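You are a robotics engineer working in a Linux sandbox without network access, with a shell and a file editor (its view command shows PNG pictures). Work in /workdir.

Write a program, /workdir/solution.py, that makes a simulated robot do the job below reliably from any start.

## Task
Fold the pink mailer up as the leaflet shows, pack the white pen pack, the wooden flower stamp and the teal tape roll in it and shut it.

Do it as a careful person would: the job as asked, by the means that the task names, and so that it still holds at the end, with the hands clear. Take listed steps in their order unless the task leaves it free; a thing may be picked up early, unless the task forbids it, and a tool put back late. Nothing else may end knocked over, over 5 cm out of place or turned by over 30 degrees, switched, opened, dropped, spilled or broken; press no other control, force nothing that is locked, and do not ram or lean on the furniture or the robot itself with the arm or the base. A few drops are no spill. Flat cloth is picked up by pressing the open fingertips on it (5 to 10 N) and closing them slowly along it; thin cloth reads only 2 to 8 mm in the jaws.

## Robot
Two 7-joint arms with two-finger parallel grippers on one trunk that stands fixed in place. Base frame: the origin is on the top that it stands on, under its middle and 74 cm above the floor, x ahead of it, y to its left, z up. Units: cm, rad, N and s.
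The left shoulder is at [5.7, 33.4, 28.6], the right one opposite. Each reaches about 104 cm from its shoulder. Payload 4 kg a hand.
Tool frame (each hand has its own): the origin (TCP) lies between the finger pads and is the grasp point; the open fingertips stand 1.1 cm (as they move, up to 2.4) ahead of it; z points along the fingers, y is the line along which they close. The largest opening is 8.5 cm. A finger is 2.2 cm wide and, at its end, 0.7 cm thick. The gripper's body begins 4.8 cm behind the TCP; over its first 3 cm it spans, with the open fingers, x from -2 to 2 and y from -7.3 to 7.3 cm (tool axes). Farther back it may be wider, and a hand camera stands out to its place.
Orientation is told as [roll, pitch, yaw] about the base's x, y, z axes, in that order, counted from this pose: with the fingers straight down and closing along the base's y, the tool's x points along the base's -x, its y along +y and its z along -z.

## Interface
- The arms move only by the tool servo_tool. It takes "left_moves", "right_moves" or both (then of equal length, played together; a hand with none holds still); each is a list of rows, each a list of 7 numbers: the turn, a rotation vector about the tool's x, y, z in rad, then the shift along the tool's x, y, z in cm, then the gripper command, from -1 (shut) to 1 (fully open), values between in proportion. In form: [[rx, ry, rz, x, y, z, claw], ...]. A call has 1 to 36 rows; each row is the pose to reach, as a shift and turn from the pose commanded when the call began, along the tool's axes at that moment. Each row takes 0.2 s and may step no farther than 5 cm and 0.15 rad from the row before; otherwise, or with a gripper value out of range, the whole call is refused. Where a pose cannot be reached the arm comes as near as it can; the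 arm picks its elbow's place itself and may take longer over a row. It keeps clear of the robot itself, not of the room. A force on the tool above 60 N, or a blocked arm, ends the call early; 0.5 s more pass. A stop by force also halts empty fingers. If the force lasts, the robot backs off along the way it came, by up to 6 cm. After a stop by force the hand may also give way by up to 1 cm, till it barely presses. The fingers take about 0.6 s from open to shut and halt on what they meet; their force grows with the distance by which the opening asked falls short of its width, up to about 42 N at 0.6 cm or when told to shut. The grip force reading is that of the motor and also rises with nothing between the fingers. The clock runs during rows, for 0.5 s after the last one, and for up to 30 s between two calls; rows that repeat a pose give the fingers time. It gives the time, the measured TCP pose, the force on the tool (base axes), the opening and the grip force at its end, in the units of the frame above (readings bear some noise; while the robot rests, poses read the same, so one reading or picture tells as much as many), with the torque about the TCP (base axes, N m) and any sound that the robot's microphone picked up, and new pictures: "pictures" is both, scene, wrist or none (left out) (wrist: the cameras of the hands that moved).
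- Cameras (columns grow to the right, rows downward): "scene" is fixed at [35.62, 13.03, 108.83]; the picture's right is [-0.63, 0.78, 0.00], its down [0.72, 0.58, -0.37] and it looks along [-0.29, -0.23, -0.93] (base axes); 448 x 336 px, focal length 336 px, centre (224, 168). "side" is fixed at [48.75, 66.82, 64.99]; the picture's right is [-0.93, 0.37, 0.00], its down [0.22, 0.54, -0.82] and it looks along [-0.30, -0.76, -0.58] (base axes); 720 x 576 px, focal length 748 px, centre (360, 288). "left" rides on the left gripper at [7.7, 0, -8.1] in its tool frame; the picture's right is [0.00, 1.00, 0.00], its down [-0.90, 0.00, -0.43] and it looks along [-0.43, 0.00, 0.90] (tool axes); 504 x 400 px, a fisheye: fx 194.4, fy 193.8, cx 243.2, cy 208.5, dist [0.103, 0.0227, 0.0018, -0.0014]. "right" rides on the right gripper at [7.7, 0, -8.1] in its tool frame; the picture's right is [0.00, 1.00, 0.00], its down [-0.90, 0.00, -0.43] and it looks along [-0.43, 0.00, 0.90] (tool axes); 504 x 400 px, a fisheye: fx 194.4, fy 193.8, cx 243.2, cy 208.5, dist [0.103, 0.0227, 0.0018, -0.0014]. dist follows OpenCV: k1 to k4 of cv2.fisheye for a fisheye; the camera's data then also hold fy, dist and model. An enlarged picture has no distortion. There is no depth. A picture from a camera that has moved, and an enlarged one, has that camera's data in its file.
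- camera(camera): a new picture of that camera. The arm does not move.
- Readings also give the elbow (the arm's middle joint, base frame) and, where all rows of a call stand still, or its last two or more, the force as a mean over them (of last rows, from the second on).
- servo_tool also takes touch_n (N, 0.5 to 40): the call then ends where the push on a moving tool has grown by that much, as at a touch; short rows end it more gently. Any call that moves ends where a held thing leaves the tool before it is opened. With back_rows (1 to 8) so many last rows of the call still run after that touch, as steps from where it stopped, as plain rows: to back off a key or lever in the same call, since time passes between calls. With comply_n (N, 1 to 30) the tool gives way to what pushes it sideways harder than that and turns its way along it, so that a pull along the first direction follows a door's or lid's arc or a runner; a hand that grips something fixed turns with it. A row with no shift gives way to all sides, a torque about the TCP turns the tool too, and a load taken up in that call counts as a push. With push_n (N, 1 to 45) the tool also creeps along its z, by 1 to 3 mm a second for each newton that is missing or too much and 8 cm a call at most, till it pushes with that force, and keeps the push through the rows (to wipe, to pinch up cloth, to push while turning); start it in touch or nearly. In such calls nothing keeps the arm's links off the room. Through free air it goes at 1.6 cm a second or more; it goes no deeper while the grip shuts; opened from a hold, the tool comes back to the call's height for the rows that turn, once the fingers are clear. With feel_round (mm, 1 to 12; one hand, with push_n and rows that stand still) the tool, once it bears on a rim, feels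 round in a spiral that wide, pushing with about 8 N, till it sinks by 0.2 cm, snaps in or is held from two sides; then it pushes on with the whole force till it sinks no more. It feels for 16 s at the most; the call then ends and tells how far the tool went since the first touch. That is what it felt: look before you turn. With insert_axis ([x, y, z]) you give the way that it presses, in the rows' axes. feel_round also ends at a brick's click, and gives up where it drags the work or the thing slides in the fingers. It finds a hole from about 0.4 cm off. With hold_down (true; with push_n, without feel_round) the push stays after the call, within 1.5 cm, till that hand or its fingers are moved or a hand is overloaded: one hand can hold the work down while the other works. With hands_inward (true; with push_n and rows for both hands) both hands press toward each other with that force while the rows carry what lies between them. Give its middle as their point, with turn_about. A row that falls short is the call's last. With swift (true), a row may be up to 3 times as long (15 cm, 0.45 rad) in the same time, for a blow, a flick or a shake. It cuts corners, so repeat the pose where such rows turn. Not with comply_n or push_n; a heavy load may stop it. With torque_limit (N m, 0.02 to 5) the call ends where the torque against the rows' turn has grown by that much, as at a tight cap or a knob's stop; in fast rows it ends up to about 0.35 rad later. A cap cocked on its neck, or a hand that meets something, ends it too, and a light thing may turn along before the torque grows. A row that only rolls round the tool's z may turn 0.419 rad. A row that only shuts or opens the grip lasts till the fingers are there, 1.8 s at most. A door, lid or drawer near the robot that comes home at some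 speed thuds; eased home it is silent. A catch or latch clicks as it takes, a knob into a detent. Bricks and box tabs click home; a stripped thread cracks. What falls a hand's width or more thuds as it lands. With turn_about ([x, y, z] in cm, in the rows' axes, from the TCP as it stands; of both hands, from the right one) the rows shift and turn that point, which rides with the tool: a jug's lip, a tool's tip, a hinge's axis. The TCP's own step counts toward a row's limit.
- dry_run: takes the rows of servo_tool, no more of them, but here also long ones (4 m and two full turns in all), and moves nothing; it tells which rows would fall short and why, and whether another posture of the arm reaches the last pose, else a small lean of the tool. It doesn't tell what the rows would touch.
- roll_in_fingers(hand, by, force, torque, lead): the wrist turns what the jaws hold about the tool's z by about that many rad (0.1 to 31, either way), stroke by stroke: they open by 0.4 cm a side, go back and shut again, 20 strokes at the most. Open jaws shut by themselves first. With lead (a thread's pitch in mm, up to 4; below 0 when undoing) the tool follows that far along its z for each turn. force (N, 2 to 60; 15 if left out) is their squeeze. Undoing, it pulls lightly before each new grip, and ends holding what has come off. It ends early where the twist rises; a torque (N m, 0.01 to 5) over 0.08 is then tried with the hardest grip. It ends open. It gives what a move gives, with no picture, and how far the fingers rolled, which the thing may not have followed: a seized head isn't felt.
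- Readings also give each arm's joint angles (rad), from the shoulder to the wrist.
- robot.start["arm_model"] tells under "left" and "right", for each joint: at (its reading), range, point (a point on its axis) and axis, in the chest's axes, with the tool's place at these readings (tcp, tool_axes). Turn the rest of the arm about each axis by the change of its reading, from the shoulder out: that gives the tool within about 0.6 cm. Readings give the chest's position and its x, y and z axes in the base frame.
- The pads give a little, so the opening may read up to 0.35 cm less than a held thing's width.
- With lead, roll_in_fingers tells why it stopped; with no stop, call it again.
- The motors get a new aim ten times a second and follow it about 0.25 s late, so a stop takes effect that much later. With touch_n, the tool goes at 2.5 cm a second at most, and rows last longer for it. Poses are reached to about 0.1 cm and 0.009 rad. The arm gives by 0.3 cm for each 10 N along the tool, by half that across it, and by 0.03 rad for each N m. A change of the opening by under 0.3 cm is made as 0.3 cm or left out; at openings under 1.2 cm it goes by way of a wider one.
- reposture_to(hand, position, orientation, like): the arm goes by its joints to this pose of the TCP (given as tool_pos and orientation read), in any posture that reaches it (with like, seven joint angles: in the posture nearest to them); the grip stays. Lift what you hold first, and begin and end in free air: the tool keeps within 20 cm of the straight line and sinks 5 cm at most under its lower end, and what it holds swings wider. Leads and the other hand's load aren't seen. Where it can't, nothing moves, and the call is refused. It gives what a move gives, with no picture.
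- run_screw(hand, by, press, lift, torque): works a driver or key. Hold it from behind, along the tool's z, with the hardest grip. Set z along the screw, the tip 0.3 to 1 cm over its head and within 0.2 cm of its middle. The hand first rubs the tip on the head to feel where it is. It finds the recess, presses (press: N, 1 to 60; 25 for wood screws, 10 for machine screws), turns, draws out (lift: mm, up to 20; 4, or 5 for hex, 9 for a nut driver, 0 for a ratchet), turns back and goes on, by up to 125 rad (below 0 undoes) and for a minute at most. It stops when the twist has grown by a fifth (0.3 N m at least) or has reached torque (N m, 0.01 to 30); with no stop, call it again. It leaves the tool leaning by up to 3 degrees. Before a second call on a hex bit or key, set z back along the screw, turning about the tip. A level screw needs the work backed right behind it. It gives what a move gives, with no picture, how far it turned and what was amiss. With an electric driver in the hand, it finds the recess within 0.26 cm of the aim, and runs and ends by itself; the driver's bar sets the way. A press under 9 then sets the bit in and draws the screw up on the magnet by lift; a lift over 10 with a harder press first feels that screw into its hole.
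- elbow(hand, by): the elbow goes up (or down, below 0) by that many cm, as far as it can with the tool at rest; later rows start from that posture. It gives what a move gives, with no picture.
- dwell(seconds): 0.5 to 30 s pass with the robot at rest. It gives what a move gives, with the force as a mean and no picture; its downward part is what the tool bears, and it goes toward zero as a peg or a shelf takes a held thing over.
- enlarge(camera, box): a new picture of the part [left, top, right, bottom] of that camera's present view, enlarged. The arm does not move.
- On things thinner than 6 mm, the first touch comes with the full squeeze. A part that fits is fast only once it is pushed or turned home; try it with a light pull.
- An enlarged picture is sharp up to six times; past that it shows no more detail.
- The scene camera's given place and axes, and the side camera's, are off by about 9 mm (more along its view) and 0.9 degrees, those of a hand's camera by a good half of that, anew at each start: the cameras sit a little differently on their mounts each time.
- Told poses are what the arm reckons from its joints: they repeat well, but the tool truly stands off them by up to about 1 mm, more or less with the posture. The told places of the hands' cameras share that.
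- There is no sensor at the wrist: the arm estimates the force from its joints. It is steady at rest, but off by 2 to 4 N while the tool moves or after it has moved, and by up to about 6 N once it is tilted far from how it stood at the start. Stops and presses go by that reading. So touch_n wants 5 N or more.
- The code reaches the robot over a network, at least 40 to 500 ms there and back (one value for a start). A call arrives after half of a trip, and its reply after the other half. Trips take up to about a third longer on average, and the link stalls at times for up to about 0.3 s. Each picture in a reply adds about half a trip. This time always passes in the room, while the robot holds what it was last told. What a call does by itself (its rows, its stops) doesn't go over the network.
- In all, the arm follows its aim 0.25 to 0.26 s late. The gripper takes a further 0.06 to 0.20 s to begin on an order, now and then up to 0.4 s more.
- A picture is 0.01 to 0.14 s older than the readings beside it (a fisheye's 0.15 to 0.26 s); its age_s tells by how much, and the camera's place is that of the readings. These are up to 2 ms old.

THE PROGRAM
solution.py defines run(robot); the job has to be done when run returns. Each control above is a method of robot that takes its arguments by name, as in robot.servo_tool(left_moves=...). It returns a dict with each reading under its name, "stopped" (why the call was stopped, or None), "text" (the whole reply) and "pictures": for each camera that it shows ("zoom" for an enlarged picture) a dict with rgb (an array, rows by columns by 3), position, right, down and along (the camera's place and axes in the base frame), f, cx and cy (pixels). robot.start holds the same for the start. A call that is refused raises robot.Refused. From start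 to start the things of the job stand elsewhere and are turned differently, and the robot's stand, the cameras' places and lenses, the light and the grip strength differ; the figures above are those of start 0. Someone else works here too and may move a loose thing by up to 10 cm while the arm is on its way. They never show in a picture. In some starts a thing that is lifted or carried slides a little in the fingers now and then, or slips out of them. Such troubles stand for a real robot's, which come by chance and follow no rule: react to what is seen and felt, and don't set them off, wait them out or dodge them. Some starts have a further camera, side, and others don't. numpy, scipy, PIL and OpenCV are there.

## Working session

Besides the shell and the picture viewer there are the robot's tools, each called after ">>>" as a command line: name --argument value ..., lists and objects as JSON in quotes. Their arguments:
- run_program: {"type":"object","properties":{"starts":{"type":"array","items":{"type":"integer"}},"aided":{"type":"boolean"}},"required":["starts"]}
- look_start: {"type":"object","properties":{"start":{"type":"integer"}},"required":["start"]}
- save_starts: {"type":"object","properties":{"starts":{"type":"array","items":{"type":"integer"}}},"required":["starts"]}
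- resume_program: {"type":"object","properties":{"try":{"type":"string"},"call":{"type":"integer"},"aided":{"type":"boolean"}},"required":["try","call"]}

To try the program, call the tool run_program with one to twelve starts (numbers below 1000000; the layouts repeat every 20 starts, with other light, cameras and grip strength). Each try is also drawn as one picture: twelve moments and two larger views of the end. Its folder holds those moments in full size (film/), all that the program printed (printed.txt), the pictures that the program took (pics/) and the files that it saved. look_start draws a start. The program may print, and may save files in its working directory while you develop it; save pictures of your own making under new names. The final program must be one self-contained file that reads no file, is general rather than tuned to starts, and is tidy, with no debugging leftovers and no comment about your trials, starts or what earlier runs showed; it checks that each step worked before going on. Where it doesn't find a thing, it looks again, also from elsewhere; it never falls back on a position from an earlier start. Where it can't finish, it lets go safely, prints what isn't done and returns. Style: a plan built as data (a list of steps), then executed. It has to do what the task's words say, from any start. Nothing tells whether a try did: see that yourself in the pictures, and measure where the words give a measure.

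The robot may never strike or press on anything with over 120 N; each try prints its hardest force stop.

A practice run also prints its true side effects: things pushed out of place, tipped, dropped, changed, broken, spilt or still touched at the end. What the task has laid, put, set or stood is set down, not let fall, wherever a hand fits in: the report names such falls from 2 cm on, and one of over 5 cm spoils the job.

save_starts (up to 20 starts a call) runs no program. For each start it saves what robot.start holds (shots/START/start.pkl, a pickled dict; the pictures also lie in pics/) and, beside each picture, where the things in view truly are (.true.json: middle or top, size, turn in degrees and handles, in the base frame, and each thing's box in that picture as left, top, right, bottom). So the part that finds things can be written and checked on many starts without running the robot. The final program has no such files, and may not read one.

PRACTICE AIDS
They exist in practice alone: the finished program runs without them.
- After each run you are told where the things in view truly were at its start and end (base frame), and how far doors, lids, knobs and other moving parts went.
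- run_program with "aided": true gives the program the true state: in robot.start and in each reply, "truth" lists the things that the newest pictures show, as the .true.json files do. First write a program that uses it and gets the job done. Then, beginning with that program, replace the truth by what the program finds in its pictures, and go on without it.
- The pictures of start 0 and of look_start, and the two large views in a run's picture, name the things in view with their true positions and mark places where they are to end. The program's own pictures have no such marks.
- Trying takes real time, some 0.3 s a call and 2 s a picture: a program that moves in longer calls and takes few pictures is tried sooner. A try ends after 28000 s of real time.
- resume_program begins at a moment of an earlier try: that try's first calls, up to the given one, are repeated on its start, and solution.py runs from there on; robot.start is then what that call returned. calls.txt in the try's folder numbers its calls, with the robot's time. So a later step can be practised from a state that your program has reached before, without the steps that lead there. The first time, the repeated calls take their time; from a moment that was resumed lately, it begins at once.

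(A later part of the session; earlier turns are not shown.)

```bash
cd /workdir && sed -n 860,1330p solution.py
```

```text
    def raise_back(self):
        """Fold the back wall far over the floor, so that it springs back to upright."""
        def on(angle, radius, lean=30, u=0):
            return self.at(polar(vec(u, 5.15, CARD / 2), Y, angle, radius, CARD / 2), tool(90, 0, lean), 0, NAIL)

        R = tool(270, 0, -46)
        self.press("right", (1, -3.4, CARD), R, 25, 8)
        self.arms.travel("left", on(50, 27, 0, -4), 0 if self.where("left")[1] > 20 else 29)
        self.go("left", on(30, 25.5, 0, -4), on(30, 22, 0, -4), on(42, 22.5, 0, -4),
                on(55, 22, 0, -4), on(65, 21, 5, -3), on(80, 20, 15, -2))
        self.go("left", on(88, 18, 20, -1), on(92, 14, 25), on(95, 10), on(100, 6), step=2)
        self.go("left", *[on(a, 6) for a in (115, 130, 140, 146, 150, 153, 155)])
        self.arms.wait(6)
        self.go("left", *[on(a, 6) for a in (130, 112, 100, 94, 88, 80)],
                on(65, 7), on(65, 8, 25, 19), on(75, 16, 0, 22))
        self.release()
        self.go("right", self.at((-2, -14, 8), R, FULL))
        self.arms.go_home("left", tool(350))
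        self.observe({"front": 33, "back": 85})
        require(self.state["back"] > 68, "the back wall does not stand")

    def hold_front(self, s):
        """Hold the front wall upright with one hand, where the other can work at the end s."""
        hand = OTHER[WORKER[s]]
        if self.pinching == hand:
            return
        if self.pinching:
            self.release()
            self.arms.go_home(WORKER[s], tool(10, 5, 30 * s))

        def on(radius, gap):
            angle = max(self.state["front"], 32)
            point = polar(vec(-6.2 * s, -5.15, 0.1), -Y, angle, radius)
            return self.at(point, turn(X * (90 - angle)) @ tool(90 - 90 * s, -6 * s), gap)

        self.approach(hand, lambda: on(9.5, 3.2), 10 if self.state["front"] < 50 else 14)
        self.go(hand, on(8.5, 3.2), on(3.8, 3.2))
        self.pinch(hand, on(3.8, 0))
        self.pinching, self.state["front"] = hand, max(self.state["front"], 32)
        self.slide(BENCH[s])
        self.swing_front(90.5)
        self.observe({"front": 90})
        require(self.state["front"] > 84 and apart(self.place, BENCH[s]) < 2, "the front wall is not held upright")

    # ------------------------------------------------------------ the two ends

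    def fold_ear(self, s, wall):
        """Fold a wall's ear far inward, so that it springs back to square."""
        hand, ear, side = WORKER[s], (wall + " ear", s), 1 if wall == "back" else -1
        hinge, R = vec(9 * s, 5.55 if side > 0 else -5.15, 1.7), tool(270, 48 * s)
        self.hold_front(s)

        def on(angle, radius):
            along, ahead = vec(s * cos(angle), -side * sin(angle), 0), vec(-s * sin(angle), -side * cos(angle), 0)
            point = hinge + radius * along - ahead * (0.15 + 1.1 * abs(cos(angle)))
            return self.at(point, tool(270, 48 * s, -0.5 * max(angle - 135, 0) * (side > 0)), 0, (0, 0.75 * s, 0))

        arc = [(-15, 4.1), (5, 3.9), (25, 3.7), (45, 3.4), (70, 3.2), (90, 3.2),
               (105, 3.4), (120, 3.7), (135, 4), (150, 4.2), (161, 4.2)]
        self.arms.travel(hand, self.at((17 * s, 0, 3), R), 0 if self.where(hand)[2] < 5 else 14)
        self.go(hand, on(-22, 7), on(-33, 4.3), *[on(*p) for p in arc])
        self.arms.wait(4)
        self.go(hand, *[on(*p) for p in arc[:4:-1]], self.at((14 * s, 2 * side, 2), R), self.at((17 * s, 0, 3), R))
        self.lock(ear)
        self.observe()
        view = self.eyes.glance(hand)
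        require(max(relief(view, {**self.state, ear: a}, ear) for a in range(85, 101, 5)) > 8, "the ear stands out")

    def right_back(self, s):
        """Push the back wall upright by the lid, if it has sunk back."""
        hand, R = WORKER[s], tool(270, 32 * s, 22)
        if self.state["back"] < 84.5:
            self.hold_front(s)
            self.arms.travel(hand, self.at((17 * s, 0, 14), R))
            self.go(hand, *[self.at(p, R) for p in ((12 * s, 1, 18.5), (11.5 * s, 14, 18.5), (8 * s, 14, 14))])
            push, ease_off = (12, 10.5, 9.3, 8.3, 7.3, 6.5, 5.8, 5.3), (5.3, 5.6, 5.9, 6.2, 6.5, 6.8, 7.5, 9)
            self.go(hand, *[self.at((7.5 * s, v, 14), R) for v in push + ease_off])
            self.go(hand, self.at((13 * s, 9, 18.5), R), self.at((13 * s, 0, 18.5), R))
            self.observe({"back": 86})
        require(self.state["back"] > 79.5, "the back wall leans back")

    def roll_side(self, s):
        """Fold an end's wall up and its inner wall down over the ears, till the tab clicks into the floor."""
        hand, holder = WORKER[s], OTHER[WORKER[s]]

        def under(outer, bend, lean, radius=5.3, gap=0.0):
            corner = polar(polar(vec(9.33 * s, -0.5, CARD / 2), X * s, outer, 7.3), X * s, outer + bend / 2, 0.68)
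            point = polar(corner, X * s, outer + bend, radius, CARD / 2)
            return self.at(point, tool(270, lean * s), gap, (0, s * (gap / 2 + 0.7), 0))

        def astride(lean, gap, z, tip=22.0, back=0.0):
            return self.at((s * (9.45 + back), tip / 8 - 0.5, z), tool(270, lean * s, -tip), gap, (0, -s * gap / 2, 0))

        if ("outer", s) in self.locked:
            return
        self.hold_front(s)
        self.right_back(s)
        self.arms.heard, creased = "", self.state.get(("outer", s), 0) > 30
        if creased:
            self.arms.travel(hand, astride(48, 7.3, 4, 0, 9), 14)
        else:
            lift = [self.swung(self.arms.aim[holder], (-13 * s, 0, 0), -Y * s * a) for a in 10.5 * eased(8)]
            self.arms.travel(hand, under(10, 0, 40, 10))
            self.go(holder, *lift[1:], laden=True)
            self.go(hand, under(12, 0, 40))
            self.go(holder, *lift[-2::-1], laden=True)
            self.observe({("outer", s): 12})
            require(self.state["outer", s] > 5, "the finger is not under the wall")
            self.go(hand, under(25, 15, 42), under(45, 28, 45),
                    *[under(60, 42, 48, gap=gap) for gap in (0, 2, 4, 6, 7.3, 7.3)])
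            self.go(hand, astride(48, 7.3, 6, 0, 4))
        self.go(hand, astride(48, 7.3, 4.7, 0, 1.5), astride(48, 7.3, 3, 0))
        for pose in ((38, 6.3, 3, 0), (28, 5.1, 3, 5), (18, 3.8, 3, 10), (9, 2.9, 2.7, 16)):
            self.go(hand, astride(*pose))
        self.go(hand, astride(2, 2.6, 2.3), astride(0, 2.6, 1.9))
        self.lock(("top", s), ("inner", s))
        squeeze = (2.2, 2), (1.8, 2.15), (1.4, 2.3), (1, 2.45), (1, 2.6), (1, 2.75)
        self.go(hand, *[astride(0, gap, z) for gap, z in squeeze])
        self.go(hand, *[astride(0, 1, z) for z in (2.2, 1.8, 1.5, 1.2)])
        for gap, z in ((0.4, 1.2), (0.4, 0.8), (1, 0.8), (0.4, 0.5), (0.4, 0.1), (1, 0.1), (0.4, -0.2)):
            if "click" in self.arms.heard or self.arms.force(hand)[2] > 40:
                break
            self.go(hand, astride(0, 1, z)._replace(gap=gap))
        if "click" in self.arms.heard:
            self.lock("front", "back", ("outer", s))
        self.go(hand, *[astride(0, 1, z)._replace(gap=1.6) for z in (1.2, 1.0, 0.8, 0.6)])
        self.go(hand, astride(0, 1, 2.2)._replace(gap=3))
        self.rise(hand, 8)
        self.observe({("outer", s): 89.5})
        require(("outer", s) in self.locked, "the wall's tab has not clicked home")

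    def lock(self, *folds):
        """Take these folds to be square from now on."""
        self.locked.update(folds)
        self.state.update(dict.fromkeys(folds, 89.5))

    # ------------------------------------------------------------ packing

    def set_down(self):
        """Leave the open box where both hands reach into it."""
        self.hold_front(-1)
        self.arms.go_home("right")
        self.slide(BENCH["pack"])
        self.release()
        self.observe()
        require(apart(self.place, BENCH["pack"]) < 3, "the box is not where the hands reach into it")

    def seek(self, thing):
        """Look from one place after another till the thing is found. Gives the states of all unpacked things."""
        start, glances = {"x": 30, "y": 8, "z": 0.8, "yaw": 0}, []
        for pose in ROUND:
            self.arms.travel("left", pose, 16)
            views = glances + self.eyes.look(foot_of(start), 34)
            states = {each: self.eyes.spot(views, each, start, 38) for each in self.unpacked}
            if certainty(views, thing, states[thing]) > 0.8:
                return states
            glances += views[-2:]
        raise Failed(f"the {thing.name} is not to be seen")

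    def track(self, hand, thing, state):
        """Measure a thing anew, with a hand near it. Gives how far it has moved."""
        views = self.eyes.look(foot_of(state), 16, [hand])
        new = self.eyes.spot(views, thing, state, 12)
        require(certainty(views, thing, new) > 0.25, f"the {thing.name} is not where it was")
        new["yaw"] = state["yaw"] + wrap(2 * (new["yaw"] - state["yaw"])) / 2 * (len(thing.turns) > 1)
        moved = np.abs(outline(thing, new) - outline(thing, state))[:, :2].max()
        state.update(new)
        return moved

    def taking(self, state, grasp, z, gap):
        """The pose of a grasp at its thing, with the fingertips at that height."""
        grip = GRIPS[grasp.thing]
        return self.at((grip.along, 0, z), grip.axes, gap, place=place_of(state) + Z * grasp.flip)

    def laying(self, grasp, hold, v, z, lean=0.0, gap=None):
        """The pose that has a thing, held at that point of it, that high over its berth.

        The thing is tilted, so that one end of it comes down on the floor while the hand clears the walls.
        """
        grip, berth = GRIPS[grasp.thing], BERTHS[grasp.thing]
        T = turn(Z * grasp.way) @ turn(Y * berth.tilt)
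        foot = vec(berth.u, v, CARD + z + grasp.thing.size[0] / 2 * abs(sin(berth.tilt)))
        pose = self.at(foot + T @ hold, turn(X * lean) @ T @ grip.axes, grip.width)
        return pose._replace(gap=gap or grip.width - SQUEEZE)

    def choose(self, thing, states):
        """The grasp that is easiest on the arm, clear of what stands near, and has not failed yet."""
        grip, others = GRIPS[thing], [outline(*each) for each in states.items() if each[0] is not thing]
        posts = [top + 7 * vec(cos(a), sin(a), 0)
                 for top in (12 * Z, *self.arms.shoulder.values()) for a in range(0, 360, 10)]
        obstacles = np.concatenate([outline(Mailer, self.state), posts, *others])

        def cost(grasp):
            pose = self.taking(states[thing], grasp, 1.3, grip.width + 2)
            total = self.arms.strain(grasp.hand, pose, self.laying(grasp, grip.along * X, 0, 0))
            for *spot, radius in BULK:
                offset = obstacles - pose.p - pose.R @ spot
                total += 100 * (radius - np.hypot(*offset[offset[:, 2] > -radius].T[:2]).min(initial=radius))
            return total + 50 * self.tried[grasp]

        return min((Grasp(thing, *how) for how in product(HANDS, grip.flips, BERTHS[thing].ways)), key=cost)

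    def porch(self, pose):
        """A pose by way of which a hand gets from that one to the mailer's front, clear of the upright lid."""
        u, v, _ = self.local(pose.p)
        return pose._replace(p=self.point((u, min(v, -8), 15)))

    def gripped(self, hand, thing):
        return abs(self.arms.measured(hand).gap - GRIPS[thing].width) < 0.4

    def is_packed(self, state):
        return (np.abs(self.local(foot_of(state))[:2]) < (8, 4.5)).all()

    def lies_near(self, hand, thing, u, v):
        """Whether a hand over the box sees the thing near that place on the floor."""
        views, shape = [self.eyes.glance(hand)], GRIPS[thing].held
        state = dict(zip(("x", "y", "z", "yaw"), (*self.point((u, v, CARD)), self.state["yaw"])))
        return certainty(views, shape, self.eyes.spot(views, shape, state, 2)) > 0.09

    def pack(self, thing):
        """Find a thing, take it and lay it in the box."""
        states = self.seek(thing)
        state, berth = states[thing], BERTHS[thing]
        if not self.is_packed(state):
            grasp = self.choose(thing, states)
            self.tried[grasp] += 1
            if grasp.hand == "right":
                self.arms.reposture("left", PARK)
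            self.pick(thing, state, grasp)
            self.lay(thing, state, grasp)
            require(self.lies_near(grasp.hand, thing, berth.u, berth.v), f"the {thing.name} is not in its berth")
            self.arms.go_home(grasp.hand)
        self.unpacked.remove(thing)

    def pick(self, thing, state, grasp):
        """Close in on a thing by stages, anew wherever it is seen to have moved, and grip it."""
        hand, width = grasp.hand, GRIPS[thing].width
        above = self.taking(state, grasp, 7.5, FULL)
        self.arms.go_home(hand, above.R)
        for pose in (self.porch(above), above):
            self.arms.travel(hand, pose, 15)
        for _ in range(4):
            self.track(hand, thing, state)
            self.arms.travel(hand, self.taking(state, grasp, 3.9, width + 2))
            if self.track(hand, thing, state) < 0.7:
                self.go(hand, self.taking(state, grasp, 3.3, width + 2))
                self.go(hand, self.taking(state, grasp, 0.2, width + 2), touch_n=7, step=0.3)
                ground = self.where(hand)[2] - 1.1 * abs(above.R[2, 0])
                if ground < 1.4:
                    state["z"] = ground
                    grip = self.taking(state, grasp, ground + 0.7, width)
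                    self.go(hand, grip._replace(gap=width + 2))
                    self.go(hand, grip._replace(gap=width - SQUEEZE))
                    if self.gripped(hand, thing):
                        return
                    self.rise(hand, 0, width + 2)
            self.rise(hand, 7.5 - self.where(hand)[2])
        raise Failed(f"the {thing.name} is not in the fingers")

    def lay(self, thing, state, grasp):
        """Carry the gripped thing over the box, see how it sits in the fingers, and set it down in its berth."""
        hand, berth, grip = grasp.hand, BERTHS[thing], self.arms.aim[grasp.hand]
        axes, across = turn(Z * (state["yaw"] + grasp.flip)), np.cross(grip.R[:, 1], Z)

        def over(*place):
            return self.laying(grasp, (across * (hold @ across) + Z * hold[2]) @ axes, *place)

        hold, self.carrying = self.point(self.where(hand)) - foot_of(state), (hand, thing, grip)
        view = self.eyes.glance(hand)
        self.go(hand, grip._replace(p=grip.p + 3 * Z), step=1, laden=True)
        self.observe()
        for pose in (self.porch(grip), over(-8, 9, berth.lean), over(-1, 9, berth.lean)):
            self.arms.travel(hand, pose, pose.p[2], laden=True)
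        self.observe()
        view.picture = {**view.picture, "rgb": self.eyes.glance(hand).picture["rgb"]}
        slid = self.eyes.shift(view, GRIPS[thing].held, state, across)
        hold = hold - across * (slid - np.clip(slid, -0.25, 0.25))
        require(abs(slid) < GRIPS[thing].play, f"the {thing.name} sits badly in the fingers")
        entry = max(berth.v - 0.5, -0.6)
        self.go(hand, over(entry, 7, berth.lean), over(entry, 3.6, berth.lean), over(berth.v, 2.4), laden=True)
        require(self.gripped(hand, thing), f"the {thing.name} has slipped out")
        self.go(hand, over(berth.v, -0.1), touch_n=12, step=0.3, laden=True)
        gap, self.carrying = GRIPS[thing].width + 0.6, None
        self.rise(hand, 0, gap)
        q = self.arms.aim[hand]
        way_out = [over(v, z, berth.lean, gap) for v, z in ((max(berth.v - 1, -0.6), 4), (-1, 9), (-3, 10))]
        self.go(hand, q._replace(p=q.p - 2.5 * q.R[:, 2]), *way_out)
        self.observe()

    def make_room(self):
        """Push the pen pack toward the front wall with spread fingers, and leave a gap there for the flap."""
        def on(v, z):
            return self.at((0, v, z), tool(270, 0, -15), 5)

        self.approach("left", lambda: on(0.5, 9.5), 14)
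        self.go("left", on(2, 6), on(3, 3))
        require(not self.go("left", on(3.1, 1.1), touch_n=8, step=0.5), "there is no room behind the pen pack")
        self.go("left", on(1.7, 1.1), on(1.7, 1.1), on(2.5, 1.3), step=0.3)
        self.go("left", on(2, 5), on(0, 11))
        self.observe()
        require(self.lies_near("left", PEN, 0, -2), "the pen pack does not lie along the front wall")

    # ------------------------------------------------------------ the lid

    def fold_wing(self, s):
        """Fold a wing of the lid far inward, wherever the lid leans, so that it springs back to square."""
        hand = WORKER[s]

        def on(angle, radius=5.0, z=13.2):
            along, ahead = vec(s * cos(angle), -sin(angle), 0), vec(-s * sin(angle), -cos(angle), 0)
            R = tool(270, 18 * s, -8 - angle / 16)
            back = 0.15 + 1.1 * abs(ahead @ R[:, 0]) + 0.75 * abs(ahead @ R[:, 1])
            give = (0.85 if self.pinching else 0.55) * max(0, -cos(angle))
            hinge = vec(8.17 * s, 5.3 + give - 5.7 * sin(np.clip(self.state["lid"], -12, 5)), z)
            return self.at(hinge + radius * along - ahead * back, R)

        if s < 0:
            self.arms.go_home(hand, None, 16)
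            self.hold_front(s)
        else:
            self.hold_rim()
        self.observe({"lid": 0})
        self.arms.travel(hand, on(-22, 5.5, 18.5), 16)
        self.go(hand, on(-22), *[on(a) for a in np.linspace(0, 153, 14)])
        self.arms.wait(4)
        self.go(hand, *[on(a) for a in np.linspace(153, 60, 9)], on(55, 8))
        self.observe({("wing", s): 90})
        require(self.state["wing", s] > 84, "the wing stands out")

    def hold_rim(self):
        if self.pinching:
            self.release()
            self.go("left", self.at((16, -8, 14), tool(200, 15), 3))
        if not self.pressing:
            self.arms.travel("right", self.at((-13, -0.3, 12), tool(180, -20), 7))
        self.press("right", (-9.7, -0.3, 7.3), tool(180, -20), 30, 0, 7)

    def crease_flap(self):
        """Break the flap's crease by turning it in a pinch."""
        def on(lid, flap, radius=4.3, gap=0.0):
            point = polar(polar(vec(4.5, 5.2, 7.48), Y, 90 + lid, 10.02), Y, 90 + lid + flap, radius)
            return self.at(point, tool(180, 0, -lid - flap), gap)

        self.hold_rim()
        lid, flap = self.state["lid"], self.state.get("flap", 0)
        self.arms.travel("left", on(lid, flap, 9, 6), 26)
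        self.go("left", on(lid, flap, gap=6))
        self.pinch("left", on(lid, flap))
        self.go("left", *[on(lid + t * (-35 - lid), flap + t * (92 - flap)) for t in np.linspace(0, 1, 11)])
        self.arms.wait(2)
        self.go("left", on(-20, 75), on(-8, 60), on(3, 50))
        self.go("left", on(3, 50, gap=2.5))
        self.go("left", on(3, 50, 9, 2.5), self.at((4.5, 0, 25.4), tool(180, 0, -30)))
        self.observe({"lid": 0, "flap": 49})
        require(self.state["flap"] > 35, "the flap is not creased")

    def shut_lid(self):
        """Cap the ridge between lid and flap with the two fingers, steer the flap in, and press the lid home."""
        def cap(lid, flap, radius, gap=5.0, off=0.0):
            R, normal = tool(180, 10, min(0, 34 - lid)), vec(0, cos(lid + flap), sin(lid + flap))
            off += 0.15 + 1.1 * abs(normal @ R[:, 0]) + 0.7 * max(0, normal @ R[:, 1])
            point = polar(polar(vec(1.8, 5.15, 7.48), Y, 90 + lid, 10.02), Y, 90 + lid + flap, radius, off)
            return self.at(point, R, gap, (0, -gap / 2, 0))

        def on_lid(v, z, lean):
            return self.at((1.8, v, z), tool(180, 10, -lean), 5, (0, 2.5, 0))

        self.hold_rim()
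        self.arms.travel("left", cap(0, 50, 5.4, 7.5, 3), 27)
        self.go("left", cap(0, 50, 5.2, 7.5), cap(3, 70, 5, 7.5), cap(8, 90, 4.7, 7.5), cap(12, 94, 4.7, 7.5),
                cap(15, 97, 4.6, 6.7), cap(18, 100, 4.6, 5.8), cap(28, 110, 4.5), cap(38, 116, 4.4),
                cap(46, 116, 4.4), cap(54, 113, 4.3), cap(59, 111, 4.2), step=1)
        self.go("left", on_lid(-1.6, 10.4, 25), on_lid(-2.6, 9, 20),
                on_lid(-3.3, 8, 15), on_lid(-3.3, 7.5, 15), step=0.7)
        self.arms.wait(4)
        went_home = self.where("left")[2] < 7.25
        self.go("left", on_lid(-3.3, 9, 15), step=0.4)
        self.rise("left", 9)
        self.release()
        for hand in HANDS:
            self.arms.go_home(hand, None, 18)
        self.state.update(lid=90, flap=90)
        self.observe()
        require(went_home and not self.sticks_out(), "the lid is not shut")

    def sticks_out(self):
        """Whether two cameras see card outside the shut box's outline."""
        corners = list(product(np.linspace(-1, 1, 5), (-1, 0, 1), (0, 1)))
        inner, outer = (np.array([self.point((SHUT + margin) * corner) for corner in corners]) for margin in (0.7, 3.5))
        return sum(view.overhang(Mailer, inner, outer) > 1 for view in self.eyes.look(self.point(4 * Z), 20)) >= 2

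    # ------------------------------------------------------------ mishaps

    def attempt(self, action, *arguments):
        """Do a step. Where it fails, free the hands, look at the mailer from their homes, and try again."""
        for count in range(1, TRIES + 1):
            try:
                if count > 1:
                    self.let_go(keep_hold=count < TRIES)
                    self.observe({name: self.state[name] for name in FOLDS if name in self.state}, radius=8 * count)
                return action(self, *arguments)
            except Failed as why:
                if count == TRIES:
                    raise
                print(f"Trying again: {why}")

    def let_go(self, keep_hold=False):
        """Put back what is carried and take the hands home. One that holds the front wall upright may stay."""
        if self.carrying:
            hand, thing, grip = self.carrying
            if self.gripped(hand, thing):
                for pose in (self.porch(self.arms.aim[hand]), self.porch(grip), grip._replace(p=grip.p + 2.5 * Z)):
                    self.arms.travel(hand, pose, 15, laden=True)
                self.go(hand, grip, touch_n=6, step=0.3)
            self.carrying = None
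        holder = self.pressing or self.pinching
        for hand in sorted(HANDS, key=lambda hand: hand == holder):
            gap = self.arms.measured(hand).gap
            if keep_hold and hand == self.pinching and self.state["front"] > 84 and 0.12 < gap < 0.7:
                continue
            with suppress(Failed):
                if hand == holder:
                    self.release()
                elif gap > self.arms.aim[hand].gap + 0.12:
                    self.rise(hand, 0, min(gap + 2, FULL))
                if np.linalg.norm(self.arms.aim[hand].p[:2] - HOME[hand][:2]) > 3:
                    self.withdraw(hand, 5)
                self.arms.go_home(hand, None, 28 if self.where(hand)[1] > 4 else 16)
            if self.arms.aim[hand].p[2] > 12:
                self.arms.reposture(hand, Pose(vec(*HOME[hand]), tool(-20 * MIRROR[hand]), self.arms.aim[hand].gap))


ENDS = ((1, "first"), (-1, "second"))
PLAN = [
    ("find the mailer", Job.survey),
    ("pry up the front wall", Job.pry_front),
    ("crease the back wall", Job.crease_back),
    ("stand the back wall up", Job.raise_back),
    *[step for s, end in ENDS for step in (
        (f"hold the front wall up for the {end} end", Job.hold_front, s),
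        (f"fold in the {end} front ear", Job.fold_ear, s, "front"),
        (f"fold in the {end} back ear", Job.fold_ear, s, "back"),
        (f"right the back wall for the {end} end", Job.right_back, s),
        (f"roll the {end} side wall over its ears", Job.roll_side, s))],
    ("set the open box ready", Job.set_down),
    ("pack the white pen pack", Job.pack, PEN),
    ("make room beside the pen pack", Job.make_room),
    ("pack the wooden flower stamp", Job.pack, STAMP),
    ("pack the teal tape roll", Job.pack, TAPE),
    *[(f"fold in the {end} wing", Job.fold_wing, -s) for s, end in ENDS],
    ("crease the flap", Job.crease_flap),
    ("shut the lid", Job.shut_lid),
]


def run(robot):
    job = Job(robot)
    for k, (what, action, *arguments) in enumerate(PLAN):
        try:
            job.attempt(action, *arguments)
        except Failed as why:
            print(f"Could not {what}: {why}. Not done: {'; '.join(step[0] for step in PLAN[k:])}.")
            with suppress(Failed):
                job.let_go()
            return
    print("The mailer is folded, packed and shut.")
```

>>> run_program --starts '[11210,12231,13252,14273,15294,16315,17336,18357,19378,20399]'

```text
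start 11210: the program ran to its end; ended at 661 s after 475 calls; force stops 0; side effects: none; picture: runs/075_start11210/film.png
truly, at the start (base frame, cm): pink mailer middle [24.8, -22.1, 0.2], turned 107.0 degrees; white pen pack middle [7.7, 16.7, 1.8], turned 90.0 degrees; pink mailer inside top [24.4, -22.2, 0.3], turned 107.0 degrees; wooden flower stamp middle [20.5, 14.8, 1.8], turned -180.0 degrees; teal tape roll middle [28.2, 18.3, 1.7], turned 90.0 degrees; pink mailer left front ear middle [36.4, -30.3, 0.2], turned to -0.0 degrees (shut 90.0, open 0.0); pink mailer front wall middle [33.1, -19.5, 0.2], turned to -0.0 degrees (shut 90.0, open 0.0); pink mailer left outer wall middle [28.6, -34.5, 0.2], turned to -0.0 degrees (shut 90.0, open 0.0); pink mailer left wall top middle [29.8, -38.3, 0.2], turned to 0.0 degrees (shut 90.0, open 0.0); pink mailer left inner wall middle [30.9, -42.0, 0.2], turned to 0.0 degrees (shut 90.0, open 0.0); pink mailer right front ear middle [29.7, -8.7, 0.2], turned to -0.0 degrees (shut 90.0, open 0.0); pink mailer left back ear middle [19.8, -35.4, 0.2], turned to 0.0 degrees (shut 90.0, open 0.0); pink mailer back wall middle [16.3, -24.7, 0.2], turned to -0.0 degrees (shut 90.0, open 0.0); pink mailer right outer wall middle [20.9, -9.6, 0.2], turned to -0.0 degrees (shut 90.0, open 0.0); pink mailer right wall top middle [19.8, -5.8, 0.2], turned to 0.0 degrees (shut 90.0, open 0.0); pink mailer right inner wall middle [18.6, -2.1, 0.2], turned to 0.0 degrees (shut 90.0, open 0.0)
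truly, at the end (base frame, cm): pink mailer middle [25.9, -7.7, 0.2], turned 104.0 degrees; white pen pack middle [27.8, -7.1, 1.2], turned 13.0 degrees; pink mailer inside top [25.6, -7.8, 0.3], turned 104.0 degrees; wooden flower stamp middle [22.7, -5.0, 1.2], turned -167.0 degrees; pink mailer right wall top middle [23.8, 1.1, 7.5], turned to 88.7 degrees (shut 90.0, open 0.0); pink mailer right front ear middle [26.6, 1.8, 3.7], turned to 89.5 degrees (shut 90.0, open 0.0); pink mailer right lid wing middle [23.8, 0.2, 4.6], turned to 90.5 degrees (shut 90.0, open 0.0); pink mailer right outer wall middle [23.7, 1.4, 3.8], turned to 89.6 degrees (shut 90.0, open 0.0); pink mailer right inner wall middle [23.9, 0.7, 3.9], turned to 90.7 degrees (shut 90.0, open 0.0); pink mailer right back ear middle [21.1, 0.4, 3.6], turned to 89.5 degrees (shut 90.0, open 0.0); pink mailer lid middle [25.9, -7.7, 7.3], turned to 90.9 degrees (shut 90.0, open 0.0); pink mailer left wall top middle [28.1, -16.4, 7.4], turned to 93.4 degrees (shut 90.0, open 0.0); pink mailer front wall middle [31.0, -6.4, 3.8], turned to 89.3 degrees (shut 90.0, open 0.0); pink mailer tuck flap middle [30.7, -6.5, 3.8], turned to 88.8 degrees (shut 90.0, open 0.0); pink mailer left front ear middle [30.9, -15.7, 3.7], turned to 89.5 degrees (shut 90.0, open 0.0); pink mailer left outer wall middle [28.2, -16.7, 3.8], turned to 89.7 degrees (shut 90.0, open 0.0)
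truly, parts that move: pink mailer left front ear turns from 90 (shut) to 0 (open) degrees: -0 at the start, -0.1 to 154.2 on the way, 89.5 at the end; pink mailer front wall turns from 90 (shut) to 0 (open) degrees: -0 at the start, -6.1 to 90.4 on the way, 89.3 at the end; pink mailer left outer wall turns from 90 (shut) to 0 (open) degrees: -0 at the start, -0 to 90.3 on the way, 89.7 at the end; pink mailer left wall top turns from 90 (shut) to 0 (open) degrees: 0 at the start, 0 to 99.4 on the way, 93.4 at the end; pink mailer left inner wall turns from 90 (shut) to 0 (open) degrees: 0 at the start, 0 to 110.1 on the way, 86 at the end; pink mailer right front ear turns from 90 (shut) to 0 (open) degrees: -0 at the start, -0 to 160.1 on the way, 89.5 at the end; pink mailer left back ear turns from 90 (shut) to 0 (open) degrees: 0 at the start, -34.6 to 161.4 on the way, 90 at the end; pink mailer back wall turns from 90 (shut) to 0 (open) degrees: -0 at the start, -0 to 148.8 on the way, 91 at the end
The mailer is folded, packed and shut.

start 12231: the program ran to its end; ended at 673 s after 466 calls; force stops 0; side effects: none; picture: runs/075_start12231/film.png
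truly, at the start (base frame, cm): pink mailer middle [20.1, -20.8, 0.2], turned 69.0 degrees; white pen pack middle [8.3, 15.1, 1.8], turned 96.0 degrees; pink mailer inside top [19.7, -20.7, 0.3], turned 69.0 degrees; wooden flower stamp middle [21.3, 14.5, 1.8], turned -174.0 degrees; teal tape roll middle [28.5, 18.9, 1.7], turned 96.0 degrees; pink mailer front wall middle [28.3, -23.9, 0.2], turned to -0.0 degrees (shut 90.0, open 0.0); pink mailer right front ear middle [32.2, -13.3, 0.2], turned to -0.0 degrees (shut 90.0, open 0.0); pink mailer right inner wall middle [27.5, -1.3, 0.2], turned to 0.0 degrees (shut 90.0, open 0.0); pink mailer left front ear middle [24.2, -34.4, 0.2], turned to -0.0 degrees (shut 90.0, open 0.0); pink mailer right wall top middle [26.1, -4.9, 0.2], turned to 0.0 degrees (shut 90.0, open 0.0); order board middle [16.3, 16.0, 0.5], turned 96.0 degrees; pink mailer right outer wall middle [24.7, -8.7, 0.2], turned to -0.0 degrees (shut 90.0, open 0.0); pink mailer left outer wall middle [15.5, -33.0, 0.2], turned to -0.0 degrees (shut 90.0, open 0.0)
truly, at the end (base frame, cm): pink mailer middle [26.1, -8.0, 0.2], turned 104.0 degrees; white pen pack middle [27.8, -7.6, 1.2], turned -166.0 degrees; pink mailer inside top [25.7, -8.1, 0.3], turned 104.0 degrees; wooden flower stamp middle [22.3, -5.2, 1.2], turned -167.0 degrees; teal tape roll middle [24.1, -11.9, 1.1], turned 94.0 degrees; pink mailer right wall top middle [23.9, 0.7, 7.5], turned to 85.7 degrees (shut 90.0, open 0.0); pink mailer right front ear middle [26.7, 1.4, 3.7], turned to 89.5 degrees (shut 90.0, open 0.0); pink mailer right lid wing middle [23.9, -0.1, 4.7], turned to 89.3 degrees (shut 90.0, open 0.0); pink mailer right outer wall middle [23.8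, 1.1, 3.8], turned to 89.6 degrees (shut 90.0, open 0.0); pink mailer right inner wall middle [23.9, 0.4, 3.9], turned to 93.7 degrees (shut 90.0, open 0.0); pink mailer right back ear middle [21.1, 0.0, 3.6], turned to 89.5 degrees (shut 90.0, open 0.0); pink mailer left wall top middle [28.3, -16.8, 7.4], turned to 92.7 degrees (shut 90.0, open 0.0); pink mailer lid middle [26.0, -8.0, 7.3], turned to 90.2 degrees (shut 90.0, open 0.0); pink mailer tuck flap middle [30.8, -6.8, 3.9], turned to 89.4 degrees (shut 90.0, open 0.0); pink mailer front wall middle [31.1, -6.8, 3.8], turned to 89.3 degrees (shut 90.0, open 0.0); pink mailer left front ear middle [31.1, -16.0, 3.7], turned to 90.0 degrees (shut 90.0, open 0.0)
truly, parts that move: pink mailer front wall turns from 90 (shut) to 0 (open) degrees: -0 at the start, -6.9 to 90.5 on the way, 89.3 at the end; pink mailer right front ear turns from 90 (shut) to 0 (open) degrees: -0 at the start, -0 to 159.3 on the way, 89.5 at the end; pink mailer right inner wall turns from 90 (shut) to 0 (open) degrees: 0 at the start, 0 to 110.2 on the way, 93.7 at the end; pink mailer left front ear turns from 90 (shut) to 0 (open) degrees: -0 at the start, -0.1 to 161.6 on the way, 90 at the end; pink mailer right wall top turns from 90 (shut) to 0 (open) degrees: 0 at the start, 0 to 95.2 on the way, 85.7 at the end; pink mailer right outer wall turns from 90 (shut) to 0 (open) degrees: -0 at the start, -0 to 90.4 on the way, 89.6 at the end; pink mailer left outer wall turns from 90 (shut) to 0 (open) degrees: -0 at the start, -0 to 90.4 on the way, 89.7 at the end; pink mailer left wall top turns from 90 (shut) to 0 (open) degrees: 0 at the start, 0 to 98.2 on the way, 92.7 at the end
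The mailer is folded, packed and shut.

start 13252: the program ran to its end; ended at 574 s after 467 calls; force stops 0; side effects: none; picture: runs/075_start13252/film.png
truly, at the start (base frame, cm): pink mailer middle [19.3, -5.6, 0.2], turned 23.0 degrees; white pen pack middle [58.1, 21.6, 1.8], turned -110.0 degrees; pink mailer inside top [19.2, -5.2, 0.3], turned 23.0 degrees; wooden flower stamp middle [46.7, 27.7, 1.8], turned -20.0 degrees; teal tape roll middle [38.3, 27.0, 1.7], turned -109.0 degrees; pink mailer right wall top middle [35.0, 1.1, 0.2], turned to 0.0 degrees (shut 90.0, open 0.0); pink mailer right inner wall middle [38.5, 2.6, 0.2], turned to 0.0 degrees (shut 90.0, open 0.0); pink mailer right outer wall middle [31.3, -0.5, 0.2], turned to -0.0 degrees (shut 90.0, open 0.0); pink mailer right front ear middle [33.1, -9.1, 0.2], turned to -0.0 degrees (shut 90.0, open 0.0); order board middle [50.6, 24.3, 0.5], turned -110.0 degrees; pink mailer right back ear middle [26.3, 6.8, 0.2], turned to 0.0 degrees (shut 90.0, open 0.0); yellow t-shirt middle [26.4, 45.7, 2.2], its own corners (two of the hem, then the upper outer ends) [[31.6, 43.8, 0.3], [25.7, 45.6, 0.2], [28.5, 52.4, 0.1], [21.4, 34.5, 0.1]], the middle of its top edge [20.7, 46.5, 0.2], 22% lying open; pink mailer front wall middle [22.8, -13.7, 0.2], turned to -0.0 degrees (shut 90.0, open 0.0); pink mailer back wall middle [15.9, 2.5, 0.2], turned to -0.0 degrees (shut 90.0, open 0.0); pink mailer right lid wing middle [22.5, 14.6, 0.2], turned to 0.0 degrees (shut 90.0, open 0.0); pink mailer lid middle [12.5, 10.4, 0.2], turned to -0.0 degrees (shut 90.0, open 0.0)
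truly, at the end (base frame, cm): pink mailer middle [26.1, -7.9, 0.2], turned 104.0 degrees; white pen pack middle [27.8, -7.6, 1.2], turned -166.0 degrees; pink mailer inside top [25.7, -8.0, 0.3], turned 104.0 degrees; wooden flower stamp middle [22.6, -5.3, 1.2], turned 14.0 degrees; teal tape roll middle [24.2, -11.9, 1.1], turned -145.0 degrees; pink mailer right wall top middle [24.0, 0.9, 7.5], turned to 86.3 degrees (shut 90.0, open 0.0); pink mailer right front ear middle [26.8, 1.5, 3.7], turned to 89.5 degrees (shut 90.0, open 0.0); pink mailer right lid wing middle [23.9, 0.0, 4.6], turned to 89.5 degrees (shut 90.0, open 0.0); pink mailer right outer wall middle [23.9, 1.2, 3.8], turned to 89.6 degrees (shut 90.0, open 0.0); pink mailer right inner wall middle [24.1, 0.5, 3.9], turned to 93.1 degrees (shut 90.0, open 0.0); pink mailer right back ear middle [21.2, 0.2, 3.6], turned to 89.5 degrees (shut 90.0, open 0.0); pink mailer left wall top middle [28.2, -16.7, 7.4], turned to 92.9 degrees (shut 90.0, open 0.0); pink mailer lid middle [26.0, -7.9, 7.3], turned to 90.7 degrees (shut 90.0, open 0.0); pink mailer front wall middle [31.1, -6.7, 3.8], turned to 89.4 degrees (shut 90.0, open 0.0); pink mailer tuck flap middle [30.8, -6.8, 3.9], turned to 88.9 degrees (shut 90.0, open 0.0); pink mailer left front ear middle [31.0, -16.0, 3.7], turned to 89.5 degrees (shut 90.0, open 0.0)
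truly, parts that move: pink mailer right wall top turns from 90 (shut) to 0 (open) degrees: 0 at the start, 0 to 93.2 on the way, 86.3 at the end; pink mailer right inner wall turns from 90 (shut) to 0 (open) degrees: 0 at the start, 0 to 109.5 on the way, 93.1 at the end; pink mailer right outer wall turns from 90 (shut) to 0 (open) degrees: -0 at the start, -0.4 to 90.4 on the way, 89.6 at the end; pink mailer right front ear turns from 90 (shut) to 0 (open) degrees: -0 at the start, -0 to 158.5 on the way, 89.5 at the end; pink mailer right back ear turns from 90 (shut) to 0 (open) degrees: 0 at the start, -35.6 to 157.1 on the way, 89.5 at the end; pink mailer front wall turns from 90 (shut) to 0 (open) degrees: -0 at the start, -6.8 to 90.2 on the way, 89.4 at the end; pink mailer back wall turns from 90 (shut) to 0 (open) degrees: -0 at the start, -0 to 149 on the way, 90.9 at the end; pink mailer right lid wing turns from 90 (shut) to 0 (open) degrees: 0 at the start, 0 to 154.6 on the way, 89.5 at the end
The mailer is folded, packed and shut.

start 14273: the program ran to its end; ended at 558 s after 472 calls; force stops 0; side effects: none; picture: runs/075_start14273/film.png
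truly, at the start (base frame, cm): pink mailer middle [20.3, -19.9, 0.2], turned 94.0 degrees; white pen pack middle [7.0, 14.7, 1.8], turned 90.0 degrees; pink mailer inside top [19.9, -19.9, 0.3], turned 94.0 degrees; wooden flower stamp middle [19.8, 12.7, 1.8], turned 180.0 degrees; teal tape roll middle [27.5, 16.2, 1.7], turned 90.0 degrees; pink mailer right front ear middle [28.2, -8.1, 0.2], turned to -0.0 degrees (shut 90.0, open 0.0); pink mailer right inner wall middle [19.0, 1.0, 0.2], turned to 0.0 degrees (shut 90.0, open 0.0); pink mailer left front ear middle [29.6, -30.6, 0.2], turned to -0.0 degrees (shut 90.0, open 0.0); pink mailer right wall top middle [19.2, -2.9, 0.2], turned to 0.0 degrees (shut 90.0, open 0.0); pink mailer front wall middle [29.0, -19.3, 0.2], turned to -0.0 degrees (shut 90.0, open 0.0); order board middle [15.0, 14.7, 0.5], turned 90.0 degrees; pink mailer right outer wall middle [19.5, -6.9, 0.2], turned to -0.0 degrees (shut 90.0, open 0.0); pink mailer left outer wall middle [21.1, -32.9, 0.2], turned to -0.0 degrees (shut 90.0, open 0.0); pink mailer left wall top middle [21.4, -36.8, 0.2], turned to 0.0 degrees (shut 90.0, open 0.0); pink mailer left inner wall middle [21.6, -40.7, 0.2], turned to 0.0 degrees (shut 90.0, open 0.0)
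truly, at the end (base frame, cm): pink mailer middle [26.0, -7.9, 0.2], turned 104.0 degrees; white pen pack middle [27.8, -7.9, 1.2], turned -167.0 degrees; pink mailer inside top [25.6, -8.0, 0.3], turned 104.0 degrees; wooden flower stamp middle [22.4, -5.5, 1.2], turned -166.0 degrees; teal tape roll middle [24.4, -12.1, 1.1], turned 81.0 degrees; pink mailer right wall top middle [23.9, 0.8, 7.5], turned to 88.0 degrees (shut 90.0, open 0.0); pink mailer right front ear middle [26.7, 1.5, 3.7], turned to 89.5 degrees (shut 90.0, open 0.0); pink mailer right lid wing middle [23.8, 0.0, 4.6], turned to 89.2 degrees (shut 90.0, open 0.0); pink mailer right outer wall middle [23.8, 1.1, 3.8], turned to 89.6 degrees (shut 90.0, open 0.0); pink mailer right inner wall middle [23.9, 0.5, 3.9], turned to 91.4 degrees (shut 90.0, open 0.0); pink mailer right back ear middle [21.1, 0.2, 3.6], turned to 89.5 degrees (shut 90.0, open 0.0); pink mailer left wall top middle [28.1, -16.7, 7.4], turned to 91.5 degrees (shut 90.0, open 0.0); pink mailer lid middle [26.0, -7.9, 7.3], turned to 90.7 degrees (shut 90.0, open 0.0); pink mailer front wall middle [31.0, -6.7, 3.8], turned to 89.3 degrees (shut 90.0, open 0.0); pink mailer tuck flap middle [30.7, -6.8, 3.9], turned to 89.0 degrees (shut 90.0, open 0.0); pink mailer left front ear middle [30.9, -16.0, 3.7], turned to 89.7 degrees (shut 90.0, open 0.0)
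truly, parts that move: pink mailer right front ear turns from 90 (shut) to 0 (open) degrees: -0 at the start, -0 to 159.4 on the way, 89.5 at the end; pink mailer right inner wall turns from 90 (shut) to 0 (open) degrees: 0 at the start, 0 to 107.9 on the way, 91.4 at the end; pink mailer left front ear turns from 90 (shut) to 0 (open) degrees: -0 at the start, -0.1 to 156.2 on the way, 89.7 at the end; pink mailer right wall top turns from 90 (shut) to 0 (open) degrees: 0 at the start, 0 to 93.7 on the way, 88 at the end; pink mailer front wall turns from 90 (shut) to 0 (open) degrees: -0 at the start, -5.7 to 90.3 on the way, 89.3 at the end; pink mailer right outer wall turns from 90 (shut) to 0 (open) degrees: -0 at the start, -0.3 to 90.4 on the way, 89.6 at the end; pink mailer left outer wall turns from 90 (shut) to 0 (open) degrees: -0 at the start, -0 to 90.3 on the way, 89.6 at the end; pink mailer left wall top turns from 90 (shut) to 0 (open) degrees: 0 at the start, 0 to 98.1 on the way, 91.5 at the end
The mailer is folded, packed and shut.

start 15294: the program ran to its end; ended at 641 s after 467 calls; force stops 0; side effects: none; picture: runs/075_start15294/film.png
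truly, at the start (base frame, cm): pink mailer middle [25.5, -20.0, 0.2], turned 112.0 degrees; white pen pack middle [7.4, 19.3, 1.8], turned 80.0 degrees; pink mailer inside top [25.1, -20.1, 0.3], turned 112.0 degrees; wooden flower stamp middle [19.7, 15.2, 1.8], turned 170.0 degrees; teal tape roll middle [27.9, 17.4, 1.7], turned 80.0 degrees; pink mailer front wall middle [33.6, -16.7, 0.2], turned to -0.0 degrees (shut 90.0, open 0.0); pink mailer left front ear middle [37.7, -27.1, 0.2], turned to -0.0 degrees (shut 90.0, open 0.0); pink mailer left outer wall middle [30.4, -32.0, 0.2], turned to -0.0 degrees (shut 90.0, open 0.0); pink mailer right front ear middle [29.2, -6.3, 0.2], turned to -0.0 degrees (shut 90.0, open 0.0); pink mailer left wall top middle [31.9, -35.7, 0.2], turned to 0.0 degrees (shut 90.0, open 0.0); pink mailer left inner wall middle [33.4, -39.3, 0.2], turned to 0.0 degrees (shut 90.0, open 0.0); pink mailer right outer wall middle [20.5, -8.0, 0.2], turned to -0.0 degrees (shut 90.0, open 0.0); pink mailer back wall middle [17.3, -23.3, 0.2], turned to -0.0 degrees (shut 90.0, open 0.0); pink mailer left back ear middle [21.7, -33.7, 0.2], turned to 0.0 degrees (shut 90.0, open 0.0); pink mailer right wall top middle [19.0, -4.3, 0.2], turned to 0.0 degrees (shut 90.0, open 0.0); pink mailer right back ear middle [13.2, -12.8, 0.2], turned to 0.0 degrees (shut 90.0, open 0.0)
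truly, at the end (base frame, cm): pink mailer middle [26.1, -7.9, 0.2], turned 104.0 degrees; white pen pack middle [28.0, -7.7, 1.2], turned -166.0 degrees; pink mailer inside top [25.7, -8.0, 0.3], turned 104.0 degrees; wooden flower stamp middle [22.5, -5.6, 1.2], turned -165.0 degrees; teal tape roll middle [24.4, -12.1, 1.1], turned 81.0 degrees; pink mailer right wall top middle [23.9, 0.8, 7.5], turned to 87.8 degrees (shut 90.0, open 0.0); pink mailer right front ear middle [26.7, 1.5, 3.7], turned to 89.5 degrees (shut 90.0, open 0.0); pink mailer right lid wing middle [23.9, 0.0, 4.6], turned to 89.4 degrees (shut 90.0, open 0.0); pink mailer right outer wall middle [23.8, 1.2, 3.8], turned to 89.6 degrees (shut 90.0, open 0.0); pink mailer right inner wall middle [24.0, 0.5, 3.9], turned to 91.7 degrees (shut 90.0, open 0.0); pink mailer right back ear middle [21.2, 0.1, 3.6], turned to 89.5 degrees (shut 90.0, open 0.0); pink mailer left wall top middle [28.3, -16.6, 7.4], turned to 93.6 degrees (shut 90.0, open 0.0); pink mailer lid middle [26.1, -7.9, 7.3], turned to 90.7 degrees (shut 90.0, open 0.0); pink mailer front wall middle [31.2, -6.6, 3.8], turned to 89.3 degrees (shut 90.0, open 0.0); pink mailer tuck flap middle [30.9, -6.7, 3.9], turned to 89.0 degrees (shut 90.0, open 0.0); pink mailer left front ear middle [31.2, -15.9, 3.7], turned to 89.5 degrees (shut 90.0, open 0.0)
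truly, parts that move: pink mailer front wall turns from 90 (shut) to 0 (open) degrees: -0 at the start, -6.9 to 90.4 on the way, 89.3 at the end; pink mailer left front ear turns from 90 (shut) to 0 (open) degrees: -0 at the start, -0.1 to 156.5 on the way, 89.5 at the end; pink mailer left outer wall turns from 90 (shut) to 0 (open) degrees: -0 at the start, -0 to 90.4 on the way, 89.6 at the end; pink mailer right front ear turns from 90 (shut) to 0 (open) degrees: -0 at the start, -0 to 159.3 on the way, 89.5 at the end; pink mailer left wall top turns from 90 (shut) to 0 (open) degrees: 0 at the start, 0 to 99.1 on the way, 93.6 at the end; pink mailer left inner wall turns from 90 (shut) to 0 (open) degrees: 0 at the start, 0 to 109.7 on the way, 85.8 at the end; pink mailer right outer wall turns from 90 (shut) to 0 (open) degrees: -0 at the start, -0.1 to 90.4 on the way, 89.6 at the end; pink mailer back wall turns from 90 (shut) to 0 (open) degrees: -0 at the start, -0 to 148.4 on the way, 91 at the end
The mailer is folded, packed and shut.

start 16315: the program ran to its end; ended at 562 s after 472 calls; force stops 0; side effects: none; picture: runs/075_start16315/film.png
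truly, at the start (base frame, cm): pink mailer middle [24.4, -12.3, 0.2], turned 27.0 degrees; white pen pack middle [39.1, 27.5, 1.8], turned 50.0 degrees; pink mailer inside top [24.2, -12.0, 0.3], turned 27.0 degrees; wooden flower stamp middle [47.7, 17.8, 1.8], turned 140.0 degrees; teal tape roll middle [55.8, 15.6, 1.7], turned 50.0 degrees; pink mailer right inner wall middle [43.0, -2.9, 0.2], turned to 0.0 degrees (shut 90.0, open 0.0); pink mailer right wall top middle [39.5, -4.7, 0.2], turned to 0.0 degrees (shut 90.0, open 0.0); pink mailer right front ear middle [38.3, -15.0, 0.2], turned to -0.0 degrees (shut 90.0, open 0.0); pink mailer right outer wall middle [36.0, -6.5, 0.2], turned to -0.0 degrees (shut 90.0, open 0.0); order board middle [45.2, 22.4, 0.5], turned 50.0 degrees; pink mailer right back ear middle [30.5, 0.5, 0.2], turned to 0.0 degrees (shut 90.0, open 0.0); pink mailer front wall middle [28.3, -20.1, 0.2], turned to -0.0 degrees (shut 90.0, open 0.0); pink mailer back wall middle [20.4, -4.4, 0.2], turned to -0.0 degrees (shut 90.0, open 0.0); pink mailer right lid wing middle [26.2, 8.1, 0.2], turned to 0.0 degrees (shut 90.0, open 0.0); yellow t-shirt middle [26.4, 45.7, 2.2], its own corners (two of the hem, then the upper outer ends) [[31.6, 43.8, 0.3], [25.7, 45.6, 0.2], [28.5, 52.4, 0.1], [21.4, 34.5, 0.1]], the middle of its top edge [20.7, 46.5, 0.2], 22% lying open; pink mailer left front ear middle [18.2, -25.1, 0.2], turned to -0.0 degrees (shut 90.0, open 0.0)
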